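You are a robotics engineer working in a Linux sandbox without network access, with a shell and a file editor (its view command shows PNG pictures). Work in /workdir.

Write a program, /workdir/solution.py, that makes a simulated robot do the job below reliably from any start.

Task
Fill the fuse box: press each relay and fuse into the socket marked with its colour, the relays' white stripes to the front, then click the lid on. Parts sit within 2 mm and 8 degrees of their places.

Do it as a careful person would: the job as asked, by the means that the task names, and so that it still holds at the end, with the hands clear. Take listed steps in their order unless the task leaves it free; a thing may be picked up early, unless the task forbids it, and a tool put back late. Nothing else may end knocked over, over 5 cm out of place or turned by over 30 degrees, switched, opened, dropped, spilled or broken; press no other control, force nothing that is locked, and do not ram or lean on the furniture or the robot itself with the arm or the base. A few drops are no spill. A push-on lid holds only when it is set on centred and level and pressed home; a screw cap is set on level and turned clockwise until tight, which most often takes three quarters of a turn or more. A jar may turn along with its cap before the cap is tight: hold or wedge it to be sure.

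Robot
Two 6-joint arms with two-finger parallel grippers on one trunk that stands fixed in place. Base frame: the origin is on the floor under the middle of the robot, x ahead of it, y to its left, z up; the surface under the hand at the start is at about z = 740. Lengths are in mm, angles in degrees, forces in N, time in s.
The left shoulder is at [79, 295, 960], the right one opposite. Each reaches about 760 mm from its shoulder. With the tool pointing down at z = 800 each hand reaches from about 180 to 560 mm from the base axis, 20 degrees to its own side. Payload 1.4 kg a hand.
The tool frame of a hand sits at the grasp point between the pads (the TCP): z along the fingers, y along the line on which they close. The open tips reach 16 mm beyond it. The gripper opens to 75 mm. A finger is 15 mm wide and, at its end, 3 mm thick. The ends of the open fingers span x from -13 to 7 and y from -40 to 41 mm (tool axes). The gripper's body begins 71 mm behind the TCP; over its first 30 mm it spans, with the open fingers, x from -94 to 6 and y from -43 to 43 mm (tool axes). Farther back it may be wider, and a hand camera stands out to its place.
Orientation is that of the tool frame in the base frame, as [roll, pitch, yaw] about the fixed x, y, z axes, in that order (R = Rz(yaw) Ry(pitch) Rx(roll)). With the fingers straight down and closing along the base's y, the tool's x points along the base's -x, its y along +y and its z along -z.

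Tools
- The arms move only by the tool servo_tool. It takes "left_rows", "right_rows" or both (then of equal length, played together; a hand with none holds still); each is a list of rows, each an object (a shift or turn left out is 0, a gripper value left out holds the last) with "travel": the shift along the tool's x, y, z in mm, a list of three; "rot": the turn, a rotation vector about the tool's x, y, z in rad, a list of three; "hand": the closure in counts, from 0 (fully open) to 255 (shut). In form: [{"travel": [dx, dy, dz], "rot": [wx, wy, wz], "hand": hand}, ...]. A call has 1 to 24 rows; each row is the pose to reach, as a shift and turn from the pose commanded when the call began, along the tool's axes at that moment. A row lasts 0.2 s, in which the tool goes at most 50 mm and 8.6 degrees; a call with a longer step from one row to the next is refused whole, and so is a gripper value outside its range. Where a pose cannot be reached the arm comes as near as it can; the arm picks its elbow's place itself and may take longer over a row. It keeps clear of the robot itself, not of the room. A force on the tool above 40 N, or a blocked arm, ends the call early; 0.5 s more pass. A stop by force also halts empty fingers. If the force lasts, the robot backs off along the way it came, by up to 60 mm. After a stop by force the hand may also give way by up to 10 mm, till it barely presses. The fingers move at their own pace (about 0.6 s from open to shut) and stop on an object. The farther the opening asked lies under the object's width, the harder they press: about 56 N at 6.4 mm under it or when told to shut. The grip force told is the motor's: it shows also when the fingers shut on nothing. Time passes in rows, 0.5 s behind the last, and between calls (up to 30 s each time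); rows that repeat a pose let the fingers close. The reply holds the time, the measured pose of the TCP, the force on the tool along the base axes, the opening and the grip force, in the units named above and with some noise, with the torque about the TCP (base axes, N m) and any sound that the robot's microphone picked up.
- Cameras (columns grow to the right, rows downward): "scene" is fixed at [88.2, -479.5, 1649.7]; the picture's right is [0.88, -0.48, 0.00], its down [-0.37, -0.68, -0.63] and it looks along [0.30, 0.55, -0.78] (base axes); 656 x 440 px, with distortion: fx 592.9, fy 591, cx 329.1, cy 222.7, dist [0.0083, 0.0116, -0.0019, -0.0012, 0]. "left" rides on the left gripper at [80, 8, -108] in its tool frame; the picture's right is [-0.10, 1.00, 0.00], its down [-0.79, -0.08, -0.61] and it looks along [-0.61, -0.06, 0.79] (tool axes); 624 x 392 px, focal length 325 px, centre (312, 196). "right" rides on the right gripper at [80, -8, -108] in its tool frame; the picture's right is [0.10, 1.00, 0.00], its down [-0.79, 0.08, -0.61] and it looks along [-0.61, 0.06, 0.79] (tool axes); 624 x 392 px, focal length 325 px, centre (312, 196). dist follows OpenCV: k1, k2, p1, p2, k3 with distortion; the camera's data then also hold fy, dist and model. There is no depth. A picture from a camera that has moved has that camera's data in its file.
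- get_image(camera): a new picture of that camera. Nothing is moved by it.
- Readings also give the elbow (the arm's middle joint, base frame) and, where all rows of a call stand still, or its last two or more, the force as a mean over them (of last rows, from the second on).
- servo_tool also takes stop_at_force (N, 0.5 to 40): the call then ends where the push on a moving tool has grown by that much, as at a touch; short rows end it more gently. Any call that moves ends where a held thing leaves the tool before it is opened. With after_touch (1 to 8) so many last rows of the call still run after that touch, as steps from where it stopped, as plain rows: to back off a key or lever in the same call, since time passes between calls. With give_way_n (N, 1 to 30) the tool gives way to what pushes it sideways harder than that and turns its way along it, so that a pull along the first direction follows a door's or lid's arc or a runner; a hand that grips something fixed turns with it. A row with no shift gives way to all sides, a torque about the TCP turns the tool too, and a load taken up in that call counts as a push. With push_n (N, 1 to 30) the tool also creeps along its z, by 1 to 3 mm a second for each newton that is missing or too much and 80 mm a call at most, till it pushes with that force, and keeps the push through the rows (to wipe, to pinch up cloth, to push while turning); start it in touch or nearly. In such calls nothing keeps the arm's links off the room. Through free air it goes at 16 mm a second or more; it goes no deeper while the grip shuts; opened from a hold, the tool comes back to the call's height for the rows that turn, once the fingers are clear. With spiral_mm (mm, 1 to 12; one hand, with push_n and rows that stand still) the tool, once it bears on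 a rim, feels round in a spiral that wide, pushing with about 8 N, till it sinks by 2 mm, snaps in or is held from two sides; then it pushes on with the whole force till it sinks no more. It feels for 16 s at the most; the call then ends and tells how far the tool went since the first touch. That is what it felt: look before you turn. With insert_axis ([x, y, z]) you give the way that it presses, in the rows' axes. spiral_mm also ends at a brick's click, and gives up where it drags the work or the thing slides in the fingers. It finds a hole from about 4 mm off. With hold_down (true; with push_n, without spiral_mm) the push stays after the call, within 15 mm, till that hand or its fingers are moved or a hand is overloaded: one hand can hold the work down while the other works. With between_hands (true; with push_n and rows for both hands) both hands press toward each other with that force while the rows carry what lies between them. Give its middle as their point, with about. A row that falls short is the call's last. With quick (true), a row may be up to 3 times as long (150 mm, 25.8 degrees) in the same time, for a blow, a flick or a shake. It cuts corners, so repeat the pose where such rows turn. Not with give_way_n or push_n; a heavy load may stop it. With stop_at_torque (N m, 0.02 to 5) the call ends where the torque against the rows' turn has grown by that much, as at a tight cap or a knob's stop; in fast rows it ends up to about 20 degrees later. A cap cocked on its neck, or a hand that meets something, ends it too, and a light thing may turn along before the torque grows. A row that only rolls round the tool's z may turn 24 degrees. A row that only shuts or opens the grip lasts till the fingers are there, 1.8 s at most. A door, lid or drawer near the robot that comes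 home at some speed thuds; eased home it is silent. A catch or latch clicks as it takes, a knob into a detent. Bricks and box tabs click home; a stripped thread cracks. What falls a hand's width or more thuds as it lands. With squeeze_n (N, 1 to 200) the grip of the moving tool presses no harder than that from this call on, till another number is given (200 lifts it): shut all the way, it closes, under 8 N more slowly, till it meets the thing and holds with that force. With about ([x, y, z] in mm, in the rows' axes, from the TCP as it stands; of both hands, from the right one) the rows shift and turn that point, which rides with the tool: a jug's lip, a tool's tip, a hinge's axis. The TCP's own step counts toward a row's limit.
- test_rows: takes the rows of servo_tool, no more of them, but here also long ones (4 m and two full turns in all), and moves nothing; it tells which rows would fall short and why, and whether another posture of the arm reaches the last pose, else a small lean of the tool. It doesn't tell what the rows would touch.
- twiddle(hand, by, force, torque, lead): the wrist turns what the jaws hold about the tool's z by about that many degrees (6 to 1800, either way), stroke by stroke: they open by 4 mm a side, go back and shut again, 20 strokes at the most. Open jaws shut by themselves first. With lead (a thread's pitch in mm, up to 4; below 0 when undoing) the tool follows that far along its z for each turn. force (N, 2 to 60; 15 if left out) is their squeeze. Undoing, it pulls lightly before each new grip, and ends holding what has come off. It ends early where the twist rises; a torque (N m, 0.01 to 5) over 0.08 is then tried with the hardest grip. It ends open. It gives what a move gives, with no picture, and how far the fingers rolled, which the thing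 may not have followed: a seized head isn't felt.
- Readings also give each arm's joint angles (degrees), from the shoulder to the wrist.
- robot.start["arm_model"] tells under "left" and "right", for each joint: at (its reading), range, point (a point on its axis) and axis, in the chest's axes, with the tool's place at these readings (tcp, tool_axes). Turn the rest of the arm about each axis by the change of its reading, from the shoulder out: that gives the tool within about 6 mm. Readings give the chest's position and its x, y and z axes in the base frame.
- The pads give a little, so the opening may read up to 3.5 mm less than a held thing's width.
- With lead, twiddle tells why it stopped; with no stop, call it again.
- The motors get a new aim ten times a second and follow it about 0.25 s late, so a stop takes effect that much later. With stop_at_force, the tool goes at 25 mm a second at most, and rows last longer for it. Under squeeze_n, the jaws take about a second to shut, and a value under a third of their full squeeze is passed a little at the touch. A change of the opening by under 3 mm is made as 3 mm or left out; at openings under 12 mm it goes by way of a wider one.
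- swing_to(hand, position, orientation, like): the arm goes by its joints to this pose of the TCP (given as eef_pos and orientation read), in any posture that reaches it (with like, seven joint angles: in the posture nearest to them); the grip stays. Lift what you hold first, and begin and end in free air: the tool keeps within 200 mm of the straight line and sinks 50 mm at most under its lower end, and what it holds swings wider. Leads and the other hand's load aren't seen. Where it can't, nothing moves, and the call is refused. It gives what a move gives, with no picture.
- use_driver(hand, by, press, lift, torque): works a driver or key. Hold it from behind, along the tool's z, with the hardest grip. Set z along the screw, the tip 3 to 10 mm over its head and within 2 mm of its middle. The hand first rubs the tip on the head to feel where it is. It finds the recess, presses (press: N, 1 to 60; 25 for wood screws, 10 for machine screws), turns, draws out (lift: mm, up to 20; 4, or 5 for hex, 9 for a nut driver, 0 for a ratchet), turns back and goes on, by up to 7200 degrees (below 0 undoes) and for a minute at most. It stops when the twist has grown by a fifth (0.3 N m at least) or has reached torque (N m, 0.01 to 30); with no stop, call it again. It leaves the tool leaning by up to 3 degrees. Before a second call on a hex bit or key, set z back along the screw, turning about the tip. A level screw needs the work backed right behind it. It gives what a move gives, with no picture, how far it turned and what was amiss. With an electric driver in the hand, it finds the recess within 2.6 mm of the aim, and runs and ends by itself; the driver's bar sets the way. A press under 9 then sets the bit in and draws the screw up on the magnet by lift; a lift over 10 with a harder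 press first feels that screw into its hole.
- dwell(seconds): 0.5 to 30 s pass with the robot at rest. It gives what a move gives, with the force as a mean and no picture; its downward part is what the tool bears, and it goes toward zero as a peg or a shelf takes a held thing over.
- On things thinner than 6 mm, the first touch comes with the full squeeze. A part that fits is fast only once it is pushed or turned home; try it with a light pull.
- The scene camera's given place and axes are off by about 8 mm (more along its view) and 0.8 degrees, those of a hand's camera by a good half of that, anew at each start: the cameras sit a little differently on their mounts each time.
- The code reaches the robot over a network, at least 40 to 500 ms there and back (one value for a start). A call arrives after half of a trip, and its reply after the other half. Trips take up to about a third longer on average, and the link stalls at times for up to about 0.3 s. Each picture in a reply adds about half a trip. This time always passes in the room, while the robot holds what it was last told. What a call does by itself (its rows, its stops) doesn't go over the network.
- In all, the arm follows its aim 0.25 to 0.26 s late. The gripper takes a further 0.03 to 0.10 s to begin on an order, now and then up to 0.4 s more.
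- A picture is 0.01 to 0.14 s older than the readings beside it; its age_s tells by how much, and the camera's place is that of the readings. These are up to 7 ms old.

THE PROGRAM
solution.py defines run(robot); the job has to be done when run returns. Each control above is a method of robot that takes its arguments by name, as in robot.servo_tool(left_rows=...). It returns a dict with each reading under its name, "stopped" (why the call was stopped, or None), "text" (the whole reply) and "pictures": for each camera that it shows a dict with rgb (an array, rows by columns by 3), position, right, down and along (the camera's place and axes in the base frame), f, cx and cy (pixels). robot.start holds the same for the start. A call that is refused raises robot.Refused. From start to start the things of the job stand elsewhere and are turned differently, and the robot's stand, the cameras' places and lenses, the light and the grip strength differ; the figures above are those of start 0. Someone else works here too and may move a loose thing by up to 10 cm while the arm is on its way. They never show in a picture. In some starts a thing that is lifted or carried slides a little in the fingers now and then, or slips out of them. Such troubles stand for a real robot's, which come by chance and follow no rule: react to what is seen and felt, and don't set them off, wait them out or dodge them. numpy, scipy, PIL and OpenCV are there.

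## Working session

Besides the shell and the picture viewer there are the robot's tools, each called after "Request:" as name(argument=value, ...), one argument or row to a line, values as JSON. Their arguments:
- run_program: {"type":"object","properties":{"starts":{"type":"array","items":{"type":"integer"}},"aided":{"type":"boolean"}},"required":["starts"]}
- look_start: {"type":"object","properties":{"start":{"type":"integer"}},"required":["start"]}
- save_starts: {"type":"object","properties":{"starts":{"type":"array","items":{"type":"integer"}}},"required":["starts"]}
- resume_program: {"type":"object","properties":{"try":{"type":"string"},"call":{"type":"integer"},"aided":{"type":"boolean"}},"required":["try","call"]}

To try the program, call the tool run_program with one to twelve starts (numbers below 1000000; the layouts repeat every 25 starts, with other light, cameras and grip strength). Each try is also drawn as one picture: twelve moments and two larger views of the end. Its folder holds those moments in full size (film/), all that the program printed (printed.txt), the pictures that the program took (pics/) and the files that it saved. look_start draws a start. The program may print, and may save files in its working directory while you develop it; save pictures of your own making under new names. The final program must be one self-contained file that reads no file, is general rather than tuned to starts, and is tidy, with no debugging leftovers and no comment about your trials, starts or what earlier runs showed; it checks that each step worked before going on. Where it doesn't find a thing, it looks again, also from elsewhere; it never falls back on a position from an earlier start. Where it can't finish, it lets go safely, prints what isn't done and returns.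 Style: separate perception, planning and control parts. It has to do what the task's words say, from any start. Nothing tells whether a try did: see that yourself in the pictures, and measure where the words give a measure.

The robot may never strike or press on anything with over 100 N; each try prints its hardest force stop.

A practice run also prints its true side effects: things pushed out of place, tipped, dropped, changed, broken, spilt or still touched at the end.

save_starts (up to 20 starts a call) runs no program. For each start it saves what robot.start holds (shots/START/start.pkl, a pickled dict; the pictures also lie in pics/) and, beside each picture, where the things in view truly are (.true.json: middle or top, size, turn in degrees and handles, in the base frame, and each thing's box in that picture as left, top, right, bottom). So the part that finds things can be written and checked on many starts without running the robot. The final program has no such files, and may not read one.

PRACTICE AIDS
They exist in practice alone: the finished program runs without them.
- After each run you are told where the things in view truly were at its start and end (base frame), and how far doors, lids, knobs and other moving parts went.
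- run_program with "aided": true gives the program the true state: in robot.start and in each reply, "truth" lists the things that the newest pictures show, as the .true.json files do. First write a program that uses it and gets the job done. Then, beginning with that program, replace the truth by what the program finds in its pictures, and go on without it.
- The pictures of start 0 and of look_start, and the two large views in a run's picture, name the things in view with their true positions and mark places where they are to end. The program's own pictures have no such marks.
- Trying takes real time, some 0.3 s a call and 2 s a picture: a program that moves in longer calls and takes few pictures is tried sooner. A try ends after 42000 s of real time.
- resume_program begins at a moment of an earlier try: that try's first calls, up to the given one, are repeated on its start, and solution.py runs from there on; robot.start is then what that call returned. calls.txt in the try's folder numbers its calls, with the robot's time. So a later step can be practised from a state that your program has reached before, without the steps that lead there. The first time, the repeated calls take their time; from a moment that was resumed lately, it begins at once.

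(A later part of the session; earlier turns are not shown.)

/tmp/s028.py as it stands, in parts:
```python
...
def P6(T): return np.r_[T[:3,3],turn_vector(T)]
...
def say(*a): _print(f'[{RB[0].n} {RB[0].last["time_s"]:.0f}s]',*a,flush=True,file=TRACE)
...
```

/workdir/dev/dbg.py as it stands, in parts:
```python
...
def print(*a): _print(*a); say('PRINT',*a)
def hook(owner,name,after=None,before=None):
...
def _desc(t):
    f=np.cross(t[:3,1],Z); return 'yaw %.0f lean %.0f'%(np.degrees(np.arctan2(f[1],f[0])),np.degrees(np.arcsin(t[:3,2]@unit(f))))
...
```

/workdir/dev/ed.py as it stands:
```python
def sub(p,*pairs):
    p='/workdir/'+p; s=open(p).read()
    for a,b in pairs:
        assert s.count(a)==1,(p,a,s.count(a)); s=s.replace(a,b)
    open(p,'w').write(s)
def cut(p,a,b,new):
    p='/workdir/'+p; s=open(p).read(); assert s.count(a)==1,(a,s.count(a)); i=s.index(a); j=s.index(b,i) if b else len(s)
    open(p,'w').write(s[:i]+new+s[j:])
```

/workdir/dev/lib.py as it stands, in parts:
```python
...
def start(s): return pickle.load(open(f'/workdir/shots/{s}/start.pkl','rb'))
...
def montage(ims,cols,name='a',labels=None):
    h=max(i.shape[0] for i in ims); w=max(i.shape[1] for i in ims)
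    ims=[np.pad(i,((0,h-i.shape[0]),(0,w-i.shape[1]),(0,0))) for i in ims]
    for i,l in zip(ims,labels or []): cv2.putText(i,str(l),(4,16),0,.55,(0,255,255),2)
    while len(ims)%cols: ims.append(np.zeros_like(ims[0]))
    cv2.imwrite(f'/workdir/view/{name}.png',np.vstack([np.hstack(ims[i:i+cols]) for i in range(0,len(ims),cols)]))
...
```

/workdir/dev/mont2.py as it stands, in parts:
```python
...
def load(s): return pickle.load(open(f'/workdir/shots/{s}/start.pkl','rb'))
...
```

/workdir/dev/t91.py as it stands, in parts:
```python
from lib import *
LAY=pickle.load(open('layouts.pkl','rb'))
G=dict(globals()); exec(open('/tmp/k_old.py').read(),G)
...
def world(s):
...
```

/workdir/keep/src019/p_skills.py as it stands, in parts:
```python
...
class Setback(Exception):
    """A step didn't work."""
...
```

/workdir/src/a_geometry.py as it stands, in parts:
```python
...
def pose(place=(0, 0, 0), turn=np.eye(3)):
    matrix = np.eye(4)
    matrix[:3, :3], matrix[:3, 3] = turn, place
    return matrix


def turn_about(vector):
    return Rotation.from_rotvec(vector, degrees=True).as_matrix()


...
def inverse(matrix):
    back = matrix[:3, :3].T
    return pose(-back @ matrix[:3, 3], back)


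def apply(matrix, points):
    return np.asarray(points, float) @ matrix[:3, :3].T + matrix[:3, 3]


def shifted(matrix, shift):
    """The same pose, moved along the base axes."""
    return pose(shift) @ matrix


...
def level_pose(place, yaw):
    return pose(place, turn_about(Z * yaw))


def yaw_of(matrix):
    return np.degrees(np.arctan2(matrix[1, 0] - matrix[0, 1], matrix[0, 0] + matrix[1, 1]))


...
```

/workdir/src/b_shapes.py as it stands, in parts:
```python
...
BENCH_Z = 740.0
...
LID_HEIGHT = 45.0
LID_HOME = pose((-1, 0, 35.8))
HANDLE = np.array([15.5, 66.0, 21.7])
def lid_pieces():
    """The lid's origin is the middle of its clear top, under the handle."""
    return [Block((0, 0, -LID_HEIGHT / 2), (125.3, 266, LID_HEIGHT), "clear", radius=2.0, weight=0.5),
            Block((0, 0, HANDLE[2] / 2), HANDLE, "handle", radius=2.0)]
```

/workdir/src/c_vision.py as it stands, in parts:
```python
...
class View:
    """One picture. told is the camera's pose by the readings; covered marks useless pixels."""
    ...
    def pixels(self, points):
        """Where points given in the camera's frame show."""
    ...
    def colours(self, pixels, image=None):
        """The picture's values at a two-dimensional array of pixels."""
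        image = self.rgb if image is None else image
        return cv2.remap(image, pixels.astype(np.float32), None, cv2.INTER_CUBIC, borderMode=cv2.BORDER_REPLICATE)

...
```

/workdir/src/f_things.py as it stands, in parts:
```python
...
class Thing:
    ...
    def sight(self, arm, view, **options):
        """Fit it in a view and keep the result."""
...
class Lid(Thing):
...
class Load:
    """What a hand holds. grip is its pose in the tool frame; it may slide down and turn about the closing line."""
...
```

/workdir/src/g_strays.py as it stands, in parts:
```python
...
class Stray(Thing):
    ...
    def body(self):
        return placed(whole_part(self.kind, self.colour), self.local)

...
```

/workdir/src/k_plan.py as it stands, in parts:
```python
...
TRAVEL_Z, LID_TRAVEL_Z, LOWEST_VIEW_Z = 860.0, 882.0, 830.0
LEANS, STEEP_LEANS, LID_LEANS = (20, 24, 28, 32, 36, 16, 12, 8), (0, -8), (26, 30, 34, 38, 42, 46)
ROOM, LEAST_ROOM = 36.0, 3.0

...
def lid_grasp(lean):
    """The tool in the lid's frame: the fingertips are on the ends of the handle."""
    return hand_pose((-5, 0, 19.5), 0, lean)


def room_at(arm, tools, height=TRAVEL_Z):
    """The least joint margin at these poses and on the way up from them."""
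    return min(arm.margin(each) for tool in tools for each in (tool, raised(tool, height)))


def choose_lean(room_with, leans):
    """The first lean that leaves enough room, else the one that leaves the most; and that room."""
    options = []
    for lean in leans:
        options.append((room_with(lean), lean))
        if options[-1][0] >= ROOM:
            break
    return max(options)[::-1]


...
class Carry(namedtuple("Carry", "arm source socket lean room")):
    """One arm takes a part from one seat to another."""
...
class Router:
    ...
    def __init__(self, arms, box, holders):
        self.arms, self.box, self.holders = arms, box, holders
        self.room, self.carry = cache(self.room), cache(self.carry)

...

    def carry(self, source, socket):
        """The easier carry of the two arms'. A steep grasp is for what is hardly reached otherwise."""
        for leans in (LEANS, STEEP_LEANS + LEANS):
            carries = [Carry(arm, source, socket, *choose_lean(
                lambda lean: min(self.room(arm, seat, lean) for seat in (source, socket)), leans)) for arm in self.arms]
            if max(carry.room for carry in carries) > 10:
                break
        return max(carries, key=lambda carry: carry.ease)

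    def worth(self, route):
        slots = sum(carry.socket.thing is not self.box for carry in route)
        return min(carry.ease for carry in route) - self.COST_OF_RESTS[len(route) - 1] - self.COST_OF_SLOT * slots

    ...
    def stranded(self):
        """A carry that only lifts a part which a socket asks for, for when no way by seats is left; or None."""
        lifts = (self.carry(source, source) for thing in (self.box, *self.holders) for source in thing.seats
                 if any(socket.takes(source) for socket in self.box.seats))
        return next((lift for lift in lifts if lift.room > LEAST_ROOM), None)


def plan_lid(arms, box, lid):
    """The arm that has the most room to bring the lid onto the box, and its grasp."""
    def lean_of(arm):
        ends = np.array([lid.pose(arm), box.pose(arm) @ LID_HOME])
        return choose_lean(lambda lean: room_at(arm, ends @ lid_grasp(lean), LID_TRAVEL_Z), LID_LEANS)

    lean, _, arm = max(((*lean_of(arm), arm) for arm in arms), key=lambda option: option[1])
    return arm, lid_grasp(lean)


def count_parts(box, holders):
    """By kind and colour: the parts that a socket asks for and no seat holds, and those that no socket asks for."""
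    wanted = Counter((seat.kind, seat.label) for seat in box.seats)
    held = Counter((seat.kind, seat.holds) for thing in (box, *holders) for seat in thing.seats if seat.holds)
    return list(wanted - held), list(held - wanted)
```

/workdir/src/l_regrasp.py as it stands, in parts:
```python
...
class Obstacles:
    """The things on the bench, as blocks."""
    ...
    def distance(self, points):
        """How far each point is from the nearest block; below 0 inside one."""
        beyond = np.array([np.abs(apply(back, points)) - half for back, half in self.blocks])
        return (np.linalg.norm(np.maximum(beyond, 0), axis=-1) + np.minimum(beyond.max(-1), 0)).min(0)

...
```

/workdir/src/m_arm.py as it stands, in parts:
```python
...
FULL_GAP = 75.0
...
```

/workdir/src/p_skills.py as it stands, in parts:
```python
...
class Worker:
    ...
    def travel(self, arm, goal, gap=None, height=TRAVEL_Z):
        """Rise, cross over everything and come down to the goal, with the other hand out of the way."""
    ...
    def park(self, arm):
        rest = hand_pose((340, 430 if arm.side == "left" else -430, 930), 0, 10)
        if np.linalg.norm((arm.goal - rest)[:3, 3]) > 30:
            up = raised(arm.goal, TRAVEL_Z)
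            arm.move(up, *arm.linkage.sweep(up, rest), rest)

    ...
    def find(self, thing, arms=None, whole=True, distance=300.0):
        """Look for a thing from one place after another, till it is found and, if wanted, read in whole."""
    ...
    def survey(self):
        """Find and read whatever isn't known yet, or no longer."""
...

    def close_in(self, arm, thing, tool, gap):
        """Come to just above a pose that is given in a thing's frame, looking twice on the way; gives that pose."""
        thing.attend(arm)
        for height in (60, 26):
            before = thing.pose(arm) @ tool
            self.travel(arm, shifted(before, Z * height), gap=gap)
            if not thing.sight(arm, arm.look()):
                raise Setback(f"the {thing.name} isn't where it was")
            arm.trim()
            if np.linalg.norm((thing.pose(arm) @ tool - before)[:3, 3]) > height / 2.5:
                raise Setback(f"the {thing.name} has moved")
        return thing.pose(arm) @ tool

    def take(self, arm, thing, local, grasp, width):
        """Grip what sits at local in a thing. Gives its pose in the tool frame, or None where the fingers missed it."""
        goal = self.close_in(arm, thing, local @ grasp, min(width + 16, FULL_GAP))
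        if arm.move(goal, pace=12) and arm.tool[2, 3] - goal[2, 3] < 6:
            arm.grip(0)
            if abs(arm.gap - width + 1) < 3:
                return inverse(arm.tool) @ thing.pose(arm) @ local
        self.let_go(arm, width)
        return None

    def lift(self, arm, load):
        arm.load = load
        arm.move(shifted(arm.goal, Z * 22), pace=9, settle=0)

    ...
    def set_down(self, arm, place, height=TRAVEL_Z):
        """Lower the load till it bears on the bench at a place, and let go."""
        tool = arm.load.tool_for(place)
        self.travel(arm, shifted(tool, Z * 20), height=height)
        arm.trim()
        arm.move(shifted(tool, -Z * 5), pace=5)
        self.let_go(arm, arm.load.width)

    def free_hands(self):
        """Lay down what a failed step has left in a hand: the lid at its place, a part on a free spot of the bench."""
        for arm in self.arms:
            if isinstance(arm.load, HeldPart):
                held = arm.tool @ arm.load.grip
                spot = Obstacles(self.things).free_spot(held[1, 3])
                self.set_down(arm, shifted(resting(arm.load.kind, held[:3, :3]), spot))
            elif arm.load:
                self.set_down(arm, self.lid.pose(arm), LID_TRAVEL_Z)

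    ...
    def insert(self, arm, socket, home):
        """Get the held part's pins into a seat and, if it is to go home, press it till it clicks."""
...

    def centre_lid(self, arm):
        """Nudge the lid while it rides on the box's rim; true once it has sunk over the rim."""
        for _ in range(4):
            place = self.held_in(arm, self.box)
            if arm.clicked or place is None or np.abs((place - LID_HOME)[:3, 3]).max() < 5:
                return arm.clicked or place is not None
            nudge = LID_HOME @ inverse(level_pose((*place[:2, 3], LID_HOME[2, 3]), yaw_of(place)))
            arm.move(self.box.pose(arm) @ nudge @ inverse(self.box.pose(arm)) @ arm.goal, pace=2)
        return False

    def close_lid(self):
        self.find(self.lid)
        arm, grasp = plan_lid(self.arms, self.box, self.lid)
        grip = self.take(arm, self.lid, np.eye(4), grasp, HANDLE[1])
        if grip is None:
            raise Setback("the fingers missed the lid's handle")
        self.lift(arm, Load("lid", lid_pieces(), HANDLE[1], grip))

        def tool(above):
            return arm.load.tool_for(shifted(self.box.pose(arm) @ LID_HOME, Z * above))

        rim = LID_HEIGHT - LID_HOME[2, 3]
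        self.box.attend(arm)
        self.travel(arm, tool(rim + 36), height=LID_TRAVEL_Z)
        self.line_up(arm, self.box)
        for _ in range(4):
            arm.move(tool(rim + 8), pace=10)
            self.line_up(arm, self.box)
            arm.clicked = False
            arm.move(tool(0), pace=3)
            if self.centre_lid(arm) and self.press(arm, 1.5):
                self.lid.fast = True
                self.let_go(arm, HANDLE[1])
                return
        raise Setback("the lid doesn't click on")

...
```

View /workdir/view/a.png

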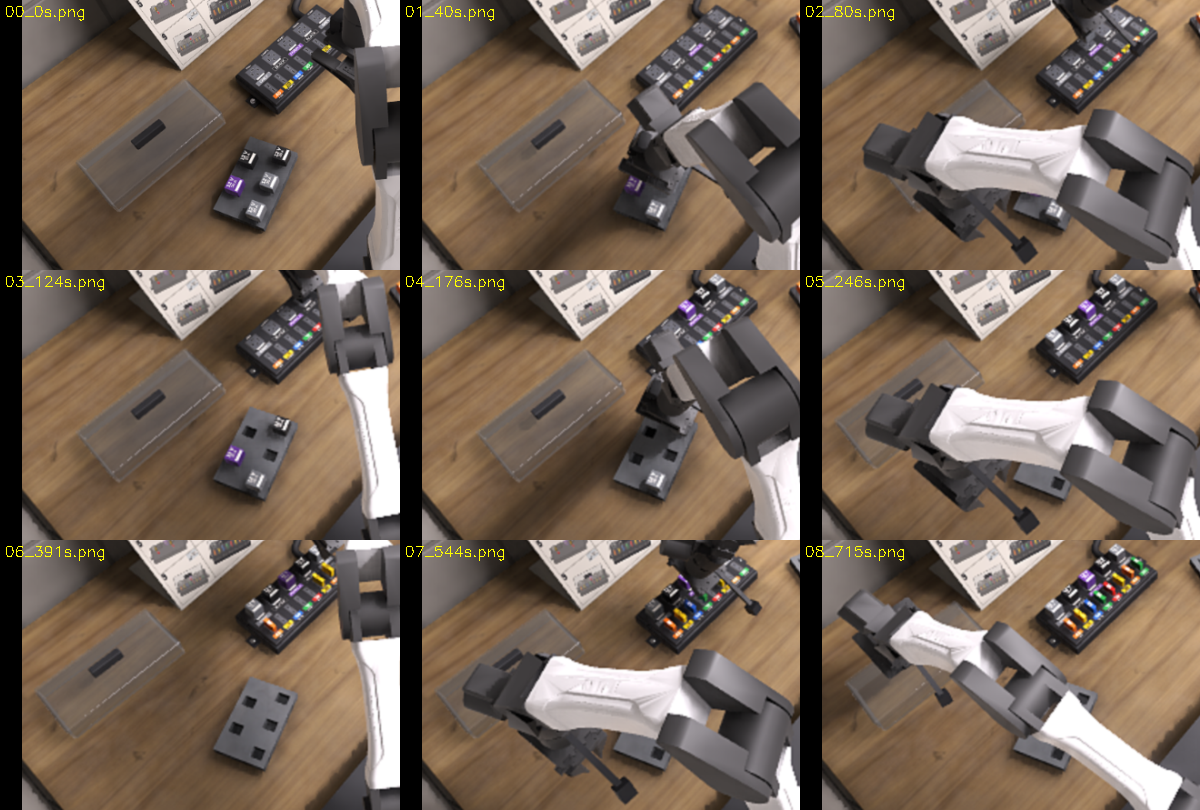

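```bash
cd /workdir/dev; cat > t95.py <<'EOF'
from t91 import *
for s in range(25):
    arms,box,hs=world(s); lid=Lid(); lid.latest=LAY[s]['lid']; out=[]
    for arm in arms[:1]:
        for lean in (22,26,30,34,38,42,46):
            out.append('%3.0f/%3.0f'%tuple(room_at(arm,[p@lid_grasp(lean)],LID_TRAVEL_Z) for p in (lid.latest,box.latest@LID_HOME)))
    print(s,lid.latest[:2,3].round(),'%3.0f'%yaw_of(lid.latest),'box %4.0f'%box.latest[1,3],' '.join(out))
arm=arms[0]
for yaw in (-20,0,25):
  print('yaw',yaw,'least lean with room 8 at 865 / 830')
  for x in range(620,761,20):
    row=[]
    for y in range(250,551,50):
        r=[]
        for h in (865,830):
            ok=[l for l in range(26,75,4) if room_at(arm,[level_pose((x,y,785),yaw)@lid_grasp(l)],h)>8]
            r.append(ok[0] if ok else 0)
        row.append('%2d/%2d'%tuple(r))
    print(x,' '.join(row))
EOF
python t95.py
```

```text
0 [620. 428.]  -3 box  138 -90/ 45  22/ 51  42/ 58  52/ 65  60/ 71  68/ 67  70/ 62
1 [609. 353.]  -3 box   24  31/ 30  41/ 39  50/ 46  58/ 53  66/ 60  73/ 65  75/ 62
2 [620. 404.]  -7 box   79 -90/ 39  30/ 46  43/ 53  52/ 60  61/ 67  69/ 68  70/ 66
3 [561. 395.]  21 box   60  42/ 37  50/ 44  57/ 51  64/ 58  72/ 65  70/ 67  66/ 65
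4 [590. 429.]   8 box   85  33/ 40  43/ 47  52/ 54  60/ 61  68/ 67  74/ 69  76/ 67
5 [596. 365.]  -3 box   45  34/ 34  44/ 42  52/ 49  60/ 56  68/ 63  75/ 66  75/ 64
6 [616. 349.]  -4 box   34  23/ 32  39/ 40  48/ 48  57/ 55  65/ 62  72/ 65  73/ 63
7 [622. 333.]  -1 box   37  14/ 33  38/ 41  48/ 48  56/ 55  65/ 62  71/ 66  73/ 63
8 [578. 323.]   6 box  -40  41/-90  49/-90  56/ 31  64/ 42  72/ 50  72/ 57  67/ 59
9 [578. 358.]  26 box    4  38/ 25  46/ 35  53/ 43  61/ 50  68/ 57  73/ 64  71/ 61
10 [630. 350.]  15 box   23 -90/ 30  29/ 38  44/ 46  54/ 53  62/ 60  69/ 65  71/ 62
11 [565. 335.]   5 box   33  43/ 32  51/ 40  58/ 47  66/ 54  73/ 61  68/ 65  64/ 63
12 [611. 367.] -11 box   14  25/ 28  38/ 37  47/ 45  55/ 52  63/ 59  71/ 64  73/ 62
13 [627. 311.]  -6 box   30 -90/ 32  36/ 40  46/ 47  55/ 54  64/ 61  70/ 65  72/ 63
14 [620. 220.]   0 box  -24   6/-90  36/ 24  47/ 37  55/ 45  64/ 53  71/ 60  72/ 60
15 [610. 303.]  -3 box   30  32/ 32  42/ 40  51/ 47  59/ 54  67/ 61  74/ 65  75/ 63
16 [617. 359.] -19 box   24   9/ 30  34/ 39  43/ 46  52/ 53  59/ 60  67/ 65  67/ 62
17 [596. 305.]   1 box   24  36/ 30  45/ 39  54/ 46  62/ 53  69/ 60  76/ 65  73/ 62
18 [605. 350.]   0 box   29  32/ 31  42/ 40  51/ 47  59/ 54  67/ 61  74/ 65  75/ 63
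19 [610. 395.]  10 box  101  24/ 41  39/ 48  49/ 55  58/ 62  66/ 69  72/ 70  74/ 67
20 [627. 308.]  -1 box    0 -90/ 24  36/ 34  47/ 42  56/ 50  64/ 57  71/ 63  72/ 61
21 [620. 287.]  -1 box  -39  21/-90  39/-90  49/ 32  57/ 42  66/ 50  72/ 57  73/ 59
22 [583. 283.]   4 box   -7  39/ 16  48/ 32  56/ 41  63/ 48  71/ 56  74/ 63  69/ 60
23 [620. 248.]   3 box  -53  15/-90  38/-90  47/ 14  56/ 38  65/ 47  71/ 54  73/ 58
24 [613. 371.]   5 box   21  25/ 30  40/ 38  49/ 46  58/ 53  66/ 60  72/ 65  74/ 62
yaw -20 least lean with room 8 at 865 / 830
620 26/26 26/26 26/26 26/26 30/26 34/34 42/42
640 26/26 26/26 30/26 30/30 34/34 42/38 50/46
660 30/30 30/30 34/30 34/34 38/38 46/42 54/50
680 38/34 38/34 38/38 42/38 46/42 50/50 58/58
700 42/38 42/38 42/42 46/46 50/50 58/54 66/66
720 46/46 46/46 50/46 50/50 58/54 62/62 74/74
740 50/50 54/50 54/54 58/54 62/62 70/70  0/ 0
760 58/58 58/58 62/58 62/62 70/70  0/ 0  0/ 0
yaw 0 least lean with room 8 at 865 / 830
620 26/26 26/26 26/26 26/26 26/26 30/30 34/34
640 26/26 26/26 26/26 30/26 30/30 34/34 42/38
660 30/30 30/30 30/30 34/30 34/34 38/38 46/42
680 34/34 34/34 34/34 38/34 42/38 46/42 50/46
700 42/38 38/38 42/38 42/42 46/42 50/46 54/54
720 46/42 46/42 46/42 46/46 50/50 54/54 62/58
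740 50/50 50/50 50/50 50/50 54/54 58/58 66/66
760 54/54 54/54 54/54 58/58 62/58 66/66 74/74
yaw 25 least lean with room 8 at 865 / 830
620 26/26 26/26 26/26 26/26 26/26 30/26 34/30
640 30/26 26/26 26/26 30/26 30/30 34/30 38/38
660 34/30 34/30 34/30 34/30 34/34 38/38 42/42
680 38/38 38/34 38/34 38/38 38/38 42/42 46/46
700 46/42 42/42 42/42 42/42 46/42 46/46 50/50
720 50/50 50/46 46/46 46/46 50/50 54/50 58/54
740 58/54 54/54 54/50 54/50 54/54 58/58 62/62
760 62/62 58/58 58/58 58/58 62/58 66/62 70/70
```

```bash
cd /workdir/dev; cat > t96.py <<'EOF'
import pickle,sys,glob,numpy as np
for f in sorted(glob.glob('/workdir/runs/0[12]*/log.pkl')):
    try: L=pickle.load(open(f,'rb'))
    except Exception as e: continue
    last={}; hand={'left':None,'right':None}; path=[]; out=[]; any_=False
    for e in L:
        r=e['r']
        if not isinstance(r,dict): continue
        if e['name']=='servo_tool':
            path.append((e['n'],np.array(r['left_eef_pos']),np.array(r['right_eef_pos']),r['left_finger_gap'],r['right_finger_gap']))
        T=r.get('truth') if e['name']=='get_image' else None
        for t in T or []:
            any_=True
            if t['name'] in('fuse box lid','relay holder','fuse holder','scrap tray'):
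                c=np.array(t['centre']); 
                if t['name'] in last:
                    n0,c0,y0=last[t['name']]
                    if np.linalg.norm(c-c0)>12 and abs(c[2]-c0[2])<3:
                        d=min([np.linalg.norm(p[k]-c0) for p in path if p[0]>n0 for k in (1,2)] or [0])
                        if d>45: out.append((t['name'],n0,e['n'],c0[:2].tolist(),(c-c0)[:2].tolist(),t['yaw']-y0,'hand within %.0f'%d))
                last[t['name']]=(e['n'],c,t['yaw'])
    if any_: print(f.split('/')[-2],len(L),out,flush=True)
EOF
python t96.py
```

```text
011_start0 181 []
012_start0 251 []
013_start1 14 []
013_start2 14 []
014_start0 131 []
016_start1 400 []
016_start2 373 []
016_start3 424 []
016_start5 365 []
016_start6 333 []
016_start7 370 []
017_start10 85 []
017_start11 483 []
017_start12 346 []
017_start13 399 []
017_start14 466 []
017_start15 302 []
017_start16 436 [('fuse box lid', 434, 436, [617.0, 359.0], [66.0, -33.0], 0.0, 'hand within 92')]
017_start17 377 []
017_start18 408 []
017_start19 277 []
017_start8 484 []
017_start9 403 [('fuse holder', 373, 378, [592.0, -282.0], [-13.0, -1.0], 7.0, 'hand within 97')]
018_start11 736 []
018_start13 653 []
018_start14 506 []
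018_start17 671 []
018_start8 585 []
018_start9 619 []
020_start10 409 []
020_start13 332 []
020_start16 323 []
020_start3 390 []
020_start5 374 []
020_start6 371 []
020_start8 299 []
020_start9 324 []
021_start1 112 []
021_start12 116 []
021_start18 114 []
021_start20 103 []
021_start4 120 []
021_start8 120 []
022_start10 159 []
022_start17 156 []
022_start2 154 []
022_start20 130 []
022_start4 152 []
022_start8 150 []
023_start20 57 []
023_start4 144 []
024_start1 161 []
024_start10 175 []
024_start12 174 []
024_start20 150 []
024_start4 166 []
024_start7 162 []
025_start1 373 []
025_start13 353 []
025_start16 348 []
025_start20 405 []
025_start4 477 []
025_start7 360 []
026_start12 198 []
026_start2 359 []
026_start3 179 []
026_start9 321 []
027_start10 356 []
027_start11 374 []
027_start14 271 []
027_start5 368 []
027_start6 275 []
027_start8 196 []
028_start1 836 []
028_start2 1834 []
028_start20 508 []
028_start3 537 []
028_start4 1094 []
028_start7 472 [('fuse box lid', 248, 251, [622.0, 333.0], [-14.0, -27.0], 1.0, 'hand within 167')]
029_start12 532 []
029_start15 475 []
029_start18 497 []
029_start2 465 []
029_start4 624 []
029_start9 409 []
```

```bash
cd /workdir/dev; cat > t97.py <<'EOF'
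from lib import *
LAY=pickle.load(open('layouts.pkl','rb')); ims=[]
for s in (0,5,14,23):
    S=start(s); v=View(S['pictures']['scene'],np.ones(3))
    xs=np.arange(900,200,-2.); ys=np.arange(650,-350,-2.)
    g=np.dstack(np.meshgrid(xs,ys,[740.],indexing='ij'))
    im=v.colours(v.pixels(apply(inverse(v.told),g))).clip(0,255).astype(np.uint8)[:,:,::-1].copy()
    for x in range(300,900,100): cv2.line(im,(0,(900-x)//2),(500,(900-x)//2),(0,255,255),1); cv2.putText(im,str(x),(2,(900-x)//2-2),0,.4,(0,255,255))
    for y in range(-300,650,100): cv2.line(im,((650-y)//2,0),((650-y)//2,350),(0,255,255),1); cv2.putText(im,str(y),((650-y)//2+2,345),0,.4,(0,255,255))
    ims.append(im)
montage(ims,2)
EOF
python t97.py
```

```text
(no output)
```

View /workdir/view/a.png

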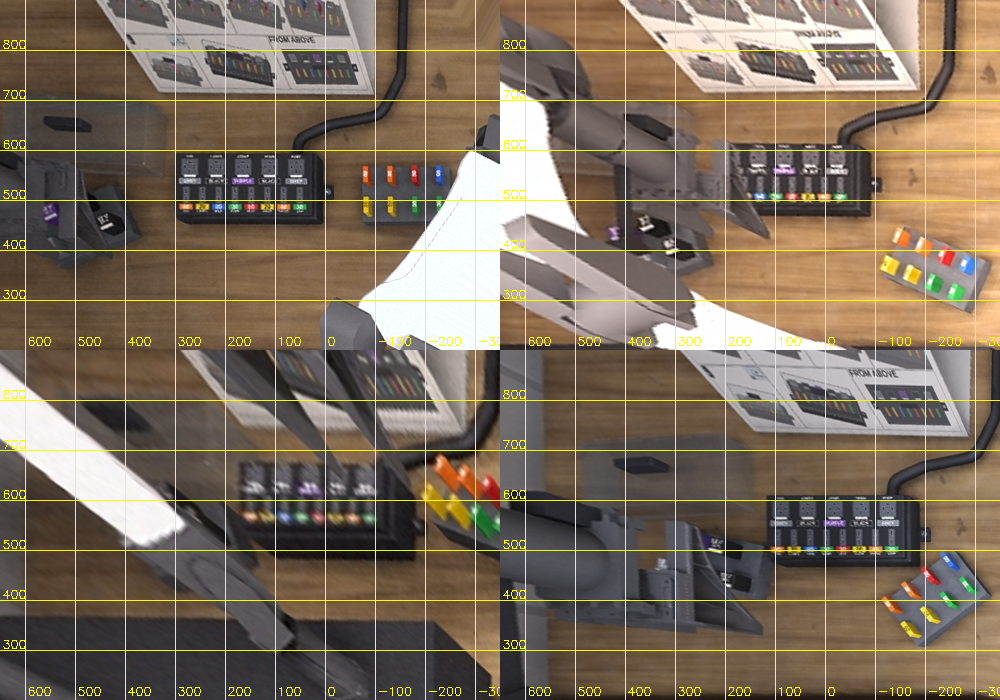

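```bash
cd /workdir/dev; cat > /tmp/e.py <<'EOF'
import sys,glob; sys.path.insert(0,'/workdir/dev')
from ed import *
sub('src/k_plan.py',
("LEANS, STEEP_LEANS, LID_LEANS = (20, 24, 28, 32, 36, 16, 12, 8), (0, -8), (26, 30, 34, 38, 42, 46)\nROOM, LEAST_ROOM = 36.0, 3.0",
"""ROOM, FAIR_ROOM, LEAST_ROOM = 36.0, 15.0, 3.0
# The hand's leans, the best first. The extra ones reach more, but are no good for work at the box.
LEANS, EXTRA_LEANS = (20, 24, 28, 32, 36, 16, 12, 8), (0, 41, -8, 46, -16)
LID_LEANS, EXTRA_LID_LEANS = (26, 30, 34), (38, 42, 46, 50, 54, 58, 62)"""),
("def choose_lean(room_with, leans):","def choose_lean(room_with, leans, enough):"),("options[-1][0] >= ROOM:","options[-1][0] >= enough:"),
("lifts = (self.carry(source, source) for thing in (self.box, *self.holders) for source in thing.seats\n                 if any(",
 "lifts = (self.carry(source, source, LEANS + EXTRA_LEANS, FAIR_ROOM)\n                 for thing in (self.box, *self.holders) for source in thing.seats\n                 if any("))
cut('src/k_plan.py','    def carry(self, source, socket):','    def worth(','''    def carry(self, source, socket, leans=LEANS, enough=ROOM):
        """The easier carry of the two arms'."""
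        def carry_of(arm):
            return Carry(arm, source, socket, *choose_lean(
                lambda lean: min(self.room(arm, source, lean), self.room(arm, socket, lean)), leans, enough))

        return max(map(carry_of, self.arms), key=lambda carry: carry.ease)

''')
cut('src/k_plan.py','def plan_lid(','def count_parts(','''def plan_lid(arms, start, end, leans=LID_LEANS, enough=ROOM):
    """The arm that has the most room to bring the lid from one pose to another, its grasp, and that room."""
    def lean_of(arm):
        return choose_lean(lambda lean: room_at(arm, [start, end] @ lid_grasp(lean), LID_TRAVEL_Z), leans, enough)

    lean, room, arm = max(((*lean_of(arm), arm) for arm in arms), key=lambda option: option[1])
    return arm, lid_grasp(lean), room


def lid_rest(arms, obstacles, box, lid):
    """The nearest clear pose beside the box from which the lid goes onto it with room to spare."""
    home, half = box.latest @ LID_HOME, lid.body()[0].half
    rim = [(x * half[0], y * half[1], -LID_HEIGHT) for x, y in product(np.linspace(-1, 1, 21), repeat=2)]
    places = [shifted(home, (x, y, BENCH_Z + LID_HEIGHT - home[2, 3]))
              for x, y in product(range(-50, 111, 20), range(-500, 501, 20))]
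    for place in sorted(places, key=lambda place: np.linalg.norm((place - lid.latest)[:3, 3])):
        if obstacles.distance(apply(place, rim)).min() > 12 and plan_lid(arms, place, home)[2] > 2 * FAIR_ROOM:
            return place
    return lid.latest


''')
sub('src/p_skills.py',
('''    def close_in(self, arm, thing, tool, gap):
        """Come to just above a pose that is given in a thing's frame, looking twice on the way; gives that pose."""''',
'''    def close_in(self, arm, thing, tool, gap, side=Z):
        """Come close to a pose from one side, both in a thing's frame, looking twice on the way; gives that pose."""'''),
("            self.travel(arm, shifted(before, Z * height), gap=gap)\n","            self.travel(arm, thing.pose(arm) @ shifted(tool, side * height), gap=gap)\n"),
("def take(self, arm, thing, local, grasp, width):","def take(self, arm, thing, local, grasp, width, side=Z):"),
("local @ grasp, min(width + 16, FULL_GAP))","local @ grasp, min(width + 16, FULL_GAP), side)"),
('''"""Lay down what a failed step has left in a hand: the lid at its place, a part on a free spot of the bench."""''',
'''"""Lay down what the last step has left in a hand, on a free spot of the bench."""'''),
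("self.set_down(arm, self.lid.pose(arm), LID_TRAVEL_Z)","self.set_down(arm, self.lid_rest(), LID_TRAVEL_Z)"),
('''    def centre_lid(self, arm):''','''    def lid_rest(self):
        return lid_rest(self.arms, Obstacles([self.box, *self.holders]), self.box, self.lid)

    def lift_lid(self, arm, grasp, side=Z):
        grip = self.take(arm, self.lid, np.eye(4), grasp, HANDLE[1], side)
        if grip is None:
            raise Setback("the fingers missed the lid's handle")
        self.lift(arm, Load("lid", lid_pieces(), HANDLE[1], grip))

    def fetch_lid(self):
        """Bring a lid that stands far off nearer. It is approached from the front, so that it stays in sight."""
        rest = self.lid_rest()
        arm, grasp, room = plan_lid(self.arms, self.lid.latest, rest, LID_LEANS + EXTRA_LID_LEANS, FAIR_ROOM)
        if room < 0 or rest is self.lid.latest:
            raise Setback("the lid is out of reach")
        self.lift_lid(arm, grasp, Z - 0.8 * X)
        self.set_down(arm, rest, LID_TRAVEL_Z)

    def centre_lid(self, arm):'''),
('''        arm, grasp = plan_lid(self.arms, self.box, self.lid)
        grip = self.take(arm, self.lid, np.eye(4), grasp, HANDLE[1])
        if grip is None:
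            raise Setback("the fingers missed the lid's handle")
        self.lift(arm, Load("lid", lid_pieces(), HANDLE[1], grip))
''','''        arm, grasp, room = plan_lid(self.arms, self.lid.latest, self.box.latest @ LID_HOME)
        if room < FAIR_ROOM:
            return self.fetch_lid()
        self.lift_lid(arm, grasp)
'''))
EOF
python /tmp/e.py; cat > z_lid.py <<'EOF'


# experiment: the robot itself first puts the lid far off, then closes the empty box
FAR={0:(715,460,0),2:(700,470,-7),3:(655,420,21),5:(690,395,-3),16:(715,380,-19),10:(725,390,15),4:(600,528,8),14:(715,290,0)}
def lid_step(w):
    w.free_hands()
    if w.lid.fast: return False
    w.survey()
    if not hasattr(w,'shoved'):
        w.find(w.lid); w.shoved=True
        near=min(FAR,key=lambda s:np.linalg.norm(np.array(STARTS[s])-w.lid.latest[:2,3])+np.abs(FAR[s][2]-yaw_of(w.lid.latest)))
        x,y,yaw=FAR[near]; far=level_pose((x,y,w.lid.latest[2,3]),yaw)
        arm,grasp,room=plan_lid(w.arms,w.lid.latest,far,LID_LEANS+EXTRA_LID_LEANS,8); say('SHOVE',far[:3,3],_desc(grasp),room)
        w.lift_lid(arm,grasp,Z-0.8*X); w.set_down(arm,far,LID_TRAVEL_Z); w.park(arm); w.lid.__init__()
    w.close_lid(); return True
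STARTS={0:(620,428),2:(620,404),3:(561,395),5:(596,365),16:(617,359),10:(630,350),4:(590,429),14:(620,220)}
Worker.step=lid_step
hook(Worker,'lift_lid',before=lambda w,a,g,*s: say('LID',a.side,_desc(g),s,[t['centre']+[t['yaw']] for t in RB[0].truth or [] if 'lid' in t['name']]))
hook(Worker,'lid_rest',lambda r,w: say('REST',P6(r)))
EOF
cat > t98.py <<'EOF'
from t91 import *
rng=np.random.default_rng(0)
for s in range(0,25):
    arms,box,hs=world(s); lid=Lid(); out=[]; t=time.time()
    for ang in (None,0,45,90):
        lid.latest=LAY[s]['lid'] if ang is None else shifted(LAY[s]['lid'],turn_about(Z*ang)@X*100)
        a,g,r=plan_lid(arms,lid.latest,box.latest@LID_HOME); ln=lambda g: round(np.degrees(np.arcsin(g[0,2])))
        if r>=FAIR_ROOM: out.append(f'{a.side[0]}{ln(g)}/{r:.0f}'); continue
        rest=lid_rest(arms,Obstacles([box,*hs]),box,lid); a,g,r=plan_lid(arms,lid.latest,rest,LID_LEANS+EXTRA_LID_LEANS,FAIR_ROOM)
        out.append(f'fetch {a.side[0]}{ln(g)}/{r:.0f}->{rest[0,3]:.0f},{rest[1,3]:.0f}')
    print(s,out,'%.1f'%(time.time()-t),flush=True)
EOF
python t98.py; cd ..;  awk 'length>120{print FILENAME":"FNR": "$0}' src/*.py
```

```text
0 ['l30/42', 'fetch l50/27->630,438', 'fetch l50/36->630,478', 'l34/17'] 1.2
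1 ['l26/39', 'fetch l46/42->630,344', 'fetch l42/42->630,424', 'l30/43'] 0.9
2 ['l30/43', 'fetch l50/32->630,399', 'fetch l46/17->630,479', 'l34/31'] 1.0
3 ['l26/44', 'l34/26', 'l34/46', 'l26/44'] 0.3
4 ['l26/43', 'fetch l42/30->630,425', 'fetch l42/43->630,485', 'l30/42'] 1.1
5 ['l26/42', 'fetch l42/33->630,365', 'fetch l38/29->630,445', 'l30/45'] 0.9
6 ['l26/39', 'fetch l46/30->630,354', 'fetch l42/31->630,414', 'l30/41'] 0.9
7 ['l26/38', 'fetch l46/23->630,337', 'fetch l42/29->630,397', 'l30/42'] 0.9
8 ['l34/42', 'fetch l38/42->630,320', 'l34/42', 'l34/42'] 0.5
9 ['l30/43', 'fetch l38/25->630,364', 'l34/35', 'l30/43'] 0.6
10 ['l30/44', 'fetch l50/31->630,343', 'fetch l46/42->630,423', 'l34/50'] 0.9
11 ['l26/40', 'l34/34', 'l30/38', 'l26/40'] 0.2
12 ['l26/37', 'fetch l46/27->630,374', 'fetch l42/20->630,434', 'l30/37'] 0.9
13 ['l30/46', 'fetch l50/42->630,310', 'fetch l42/23->630,390', 'l30/41'] 0.9
14 ['l30/37', 'fetch l46/18->630,256', 'fetch l38/21->630,296', 'l30/37'] 0.8
15 ['l26/40', 'fetch l42/17->630,310', 'fetch l38/29->630,370', 'l26/38'] 0.8
16 ['l30/43', 'fetch l50/32->630,364', 'fetch l46/24->630,424', 'l34/40'] 0.8
17 ['l26/39', 'fetch l42/42->630,304', 'l34/24', 'l26/39'] 0.5
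18 ['l26/40', 'fetch l42/22->630,349', 'fetch l38/23->630,429', 'l30/45'] 0.8
19 ['l26/39', 'fetch l46/34->630,401', 'fetch l42/30->630,461', 'l30/40'] 1.0
20 ['l30/42', 'fetch l46/16->630,300', 'fetch l42/29->630,380', 'l30/42'] 0.9
21 ['l34/42', 'fetch l46/29->630,281', 'fetch l42/44->630,361', 'l34/42'] 0.9
22 ['l30/41', 'fetch l38/33->630,293', 'l34/46', 'l30/41'] 0.5
23 ['l34/38', 'fetch l46/23->630,247', 'fetch l38/21->630,327', 'l34/38'] 1.0
24 ['l26/38', 'fetch l46/35->630,381', 'fetch l42/34->630,441', 'l30/42'] 0.9
```

```bash
cd /workdir && ls && cat dev/mk.sh && wc -l src/* && cat dev/z_lid.py && diff -r src keep/src030t
```

```text
__pycache__
dev
keep
pics
runs
shots
solution.py
src
start0
view
#!/bin/bash
cd /workdir; cat src/[a-y]_*.py "$@" > solution.py; python -m py_compile solution.py
   80 src/a_geometry.py
  186 src/b_shapes.py
  274 src/c_vision.py
   50 src/d_camera.py
   88 src/e_colours.py
  235 src/f_things.py
  160 src/g_strays.py
  152 src/k_plan.py
  127 src/l_regrasp.py
  196 src/m_arm.py
  426 src/p_skills.py
   28 src/y_run.py
 2002 total


# experiment: the robot itself first puts the lid far off, then closes the empty box
FAR={0:(715,460,0),2:(700,470,-7),3:(655,420,21),5:(690,395,-3),16:(715,380,-19),10:(725,390,15),4:(600,528,8),14:(715,290,0)}
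def lid_step(w):
    w.free_hands()
    if w.lid.fast: return False
    w.survey()
    if not hasattr(w,'shoved'):
        w.find(w.lid); w.shoved=True
        near=min(FAR,key=lambda s:np.linalg.norm(np.array(STARTS[s])-w.lid.latest[:2,3])+np.abs(FAR[s][2]-yaw_of(w.lid.latest)))
        x,y,yaw=FAR[near]; far=level_pose((x,y,w.lid.latest[2,3]),yaw)
        arm,grasp,room=plan_lid(w.arms,w.lid.latest,far,LID_LEANS+EXTRA_LID_LEANS,8); say('SHOVE',far[:3,3],_desc(grasp),room)
        w.lift_lid(arm,grasp,Z-0.8*X); w.set_down(arm,far,LID_TRAVEL_Z); w.park(arm); w.lid.__init__()
    w.close_lid(); return True
STARTS={0:(620,428),2:(620,404),3:(561,395),5:(596,365),16:(617,359),10:(630,350),4:(590,429),14:(620,220)}
Worker.step=lid_step
hook(Worker,'lift_lid',before=lambda w,a,g,*s: say('LID',a.side,_desc(g),s,[t['centre']+[t['yaw']] for t in RB[0].truth or [] if 'lid' in t['name']]))
hook(Worker,'lid_rest',lambda r,w: say('REST',P6(r)))
diff -r src/k_plan.py keep/src030t/k_plan.py
6,9c6,7
< ROOM, FAIR_ROOM, LEAST_ROOM = 36.0, 15.0, 3.0
< # The hand's leans, the best first. The extra ones reach more, but are no good for work at the box.
< LEANS, EXTRA_LEANS = (20, 24, 28, 32, 36, 16, 12, 8), (0, 41, -8, 46, -16)
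< LID_LEANS, EXTRA_LID_LEANS = (26, 30, 34), (38, 42, 46, 50, 54, 58, 62)
---
> LEANS, STEEP_LEANS, LID_LEANS = (20, 24, 28, 32, 36, 16, 12, 8), (0, -8), (26, 30, 34, 38, 42, 46)
> ROOM, LEAST_ROOM = 36.0, 3.0
33c31
< def choose_lean(room_with, leans, enough):
---
> def choose_lean(room_with, leans):
38c36
<         if options[-1][0] >= enough:
---
>         if options[-1][0] >= ROOM:
83,89c81,88
<     def carry(self, source, socket, leans=LEANS, enough=ROOM):
<         """The easier carry of the two arms'."""
<         def carry_of(arm):
<             return Carry(arm, source, socket, *choose_lean(
<                 lambda lean: min(self.room(arm, source, lean), self.room(arm, socket, lean)), leans, enough))
< 
<         return max(map(carry_of, self.arms), key=lambda carry: carry.ease)
---
>     def carry(self, source, socket):
>         """The easier carry of the two arms'. A steep grasp is for what is hardly reached otherwise."""
>         for leans in (LEANS, STEEP_LEANS + LEANS):
>             carries = [Carry(arm, source, socket, *choose_lean(
>                 lambda lean: min(self.room(arm, seat, lean) for seat in (source, socket)), leans)) for arm in self.arms]
>             if max(carry.room for carry in carries) > 10:
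>                 break
>         return max(carries, key=lambda carry: carry.ease)
119,120c118
<         lifts = (self.carry(source, source, LEANS + EXTRA_LEANS, FAIR_ROOM)
<                  for thing in (self.box, *self.holders) for source in thing.seats
---
>         lifts = (self.carry(source, source) for thing in (self.box, *self.holders) for source in thing.seats
125,126c123,124
< def plan_lid(arms, start, end, leans=LID_LEANS, enough=ROOM):
<     """The arm that has the most room to bring the lid from one pose to another, its grasp, and that room."""
---
> def plan_lid(arms, box, lid):
>     """The arm that has the most room to bring the lid onto the box, and its grasp."""
128,132c126,127
<         return choose_lean(lambda lean: room_at(arm, [start, end] @ lid_grasp(lean), LID_TRAVEL_Z), leans, enough)
< 
<     lean, room, arm = max(((*lean_of(arm), arm) for arm in arms), key=lambda option: option[1])
<     return arm, lid_grasp(lean), room
< 
---
>         ends = np.array([lid.pose(arm), box.pose(arm) @ LID_HOME])
>         return choose_lean(lambda lean: room_at(arm, ends @ lid_grasp(lean), LID_TRAVEL_Z), LID_LEANS)
134,143c129,130
< def lid_rest(arms, obstacles, box, lid):
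<     """The nearest clear pose beside the box from which the lid goes onto it with room to spare."""
<     home, half = box.latest @ LID_HOME, lid.body()[0].half
<     rim = [(x * half[0], y * half[1], -LID_HEIGHT) for x, y in product(np.linspace(-1, 1, 21), repeat=2)]
<     places = [shifted(home, (x, y, BENCH_Z + LID_HEIGHT - home[2, 3]))
<               for x, y in product(range(-50, 111, 20), range(-500, 501, 20))]
<     for place in sorted(places, key=lambda place: np.linalg.norm((place - lid.latest)[:3, 3])):
<         if obstacles.distance(apply(place, rim)).min() > 12 and plan_lid(arms, place, home)[2] > 2 * FAIR_ROOM:
<             return place
<     return lid.latest
---
>     lean, _, arm = max(((*lean_of(arm), arm) for arm in arms), key=lambda option: option[1])
>     return arm, lid_grasp(lean)
diff -r src/p_skills.py keep/src030t/p_skills.py
92,93c92,93
<     def close_in(self, arm, thing, tool, gap, side=Z):
<         """Come close to a pose from one side, both in a thing's frame, looking twice on the way; gives that pose."""
---
>     def close_in(self, arm, thing, tool, gap):
>         """Come to just above a pose that is given in a thing's frame, looking twice on the way; gives that pose."""
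97c97
<             self.travel(arm, thing.pose(arm) @ shifted(tool, side * height), gap=gap)
---
>             self.travel(arm, shifted(before, Z * height), gap=gap)
105c105
<     def take(self, arm, thing, local, grasp, width, side=Z):
---
>     def take(self, arm, thing, local, grasp, width):
107c107
<         goal = self.close_in(arm, thing, local @ grasp, min(width + 16, FULL_GAP), side)
---
>         goal = self.close_in(arm, thing, local @ grasp, min(width + 16, FULL_GAP))
133c133
<         """Lay down what the last step has left in a hand, on a free spot of the bench."""
---
>         """Lay down what a failed step has left in a hand: the lid at its place, a part on a free spot of the bench."""
140c140
<                 self.set_down(arm, self.lid_rest(), LID_TRAVEL_Z)
---
>                 self.set_down(arm, self.lid.pose(arm), LID_TRAVEL_Z)
335,352d334
<     def lid_rest(self):
<         return lid_rest(self.arms, Obstacles([self.box, *self.holders]), self.box, self.lid)
< 
<     def lift_lid(self, arm, grasp, side=Z):
<         grip = self.take(arm, self.lid, np.eye(4), grasp, HANDLE[1], side)
<         if grip is None:
<             raise Setback("the fingers missed the lid's handle")
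<         self.lift(arm, Load("lid", lid_pieces(), HANDLE[1], grip))
< 
<     def fetch_lid(self):
<         """Bring a lid that stands far off nearer. It is approached from the front, so that it stays in sight."""
<         rest = self.lid_rest()
<         arm, grasp, room = plan_lid(self.arms, self.lid.latest, rest, LID_LEANS + EXTRA_LID_LEANS, FAIR_ROOM)
<         if room < 0 or rest is self.lid.latest:
<             raise Setback("the lid is out of reach")
<         self.lift_lid(arm, grasp, Z - 0.8 * X)
<         self.set_down(arm, rest, LID_TRAVEL_Z)
< 
365,368c347,351
<         arm, grasp, room = plan_lid(self.arms, self.lid.latest, self.box.latest @ LID_HOME)
<         if room < FAIR_ROOM:
<             return self.fetch_lid()
<         self.lift_lid(arm, grasp)
---
>         arm, grasp = plan_lid(self.arms, self.box, self.lid)
>         grip = self.take(arm, self.lid, np.eye(4), grasp, HANDLE[1])
>         if grip is None:
>             raise Setback("the fingers missed the lid's handle")
>         self.lift(arm, Load("lid", lid_pieces(), HANDLE[1], grip))
```

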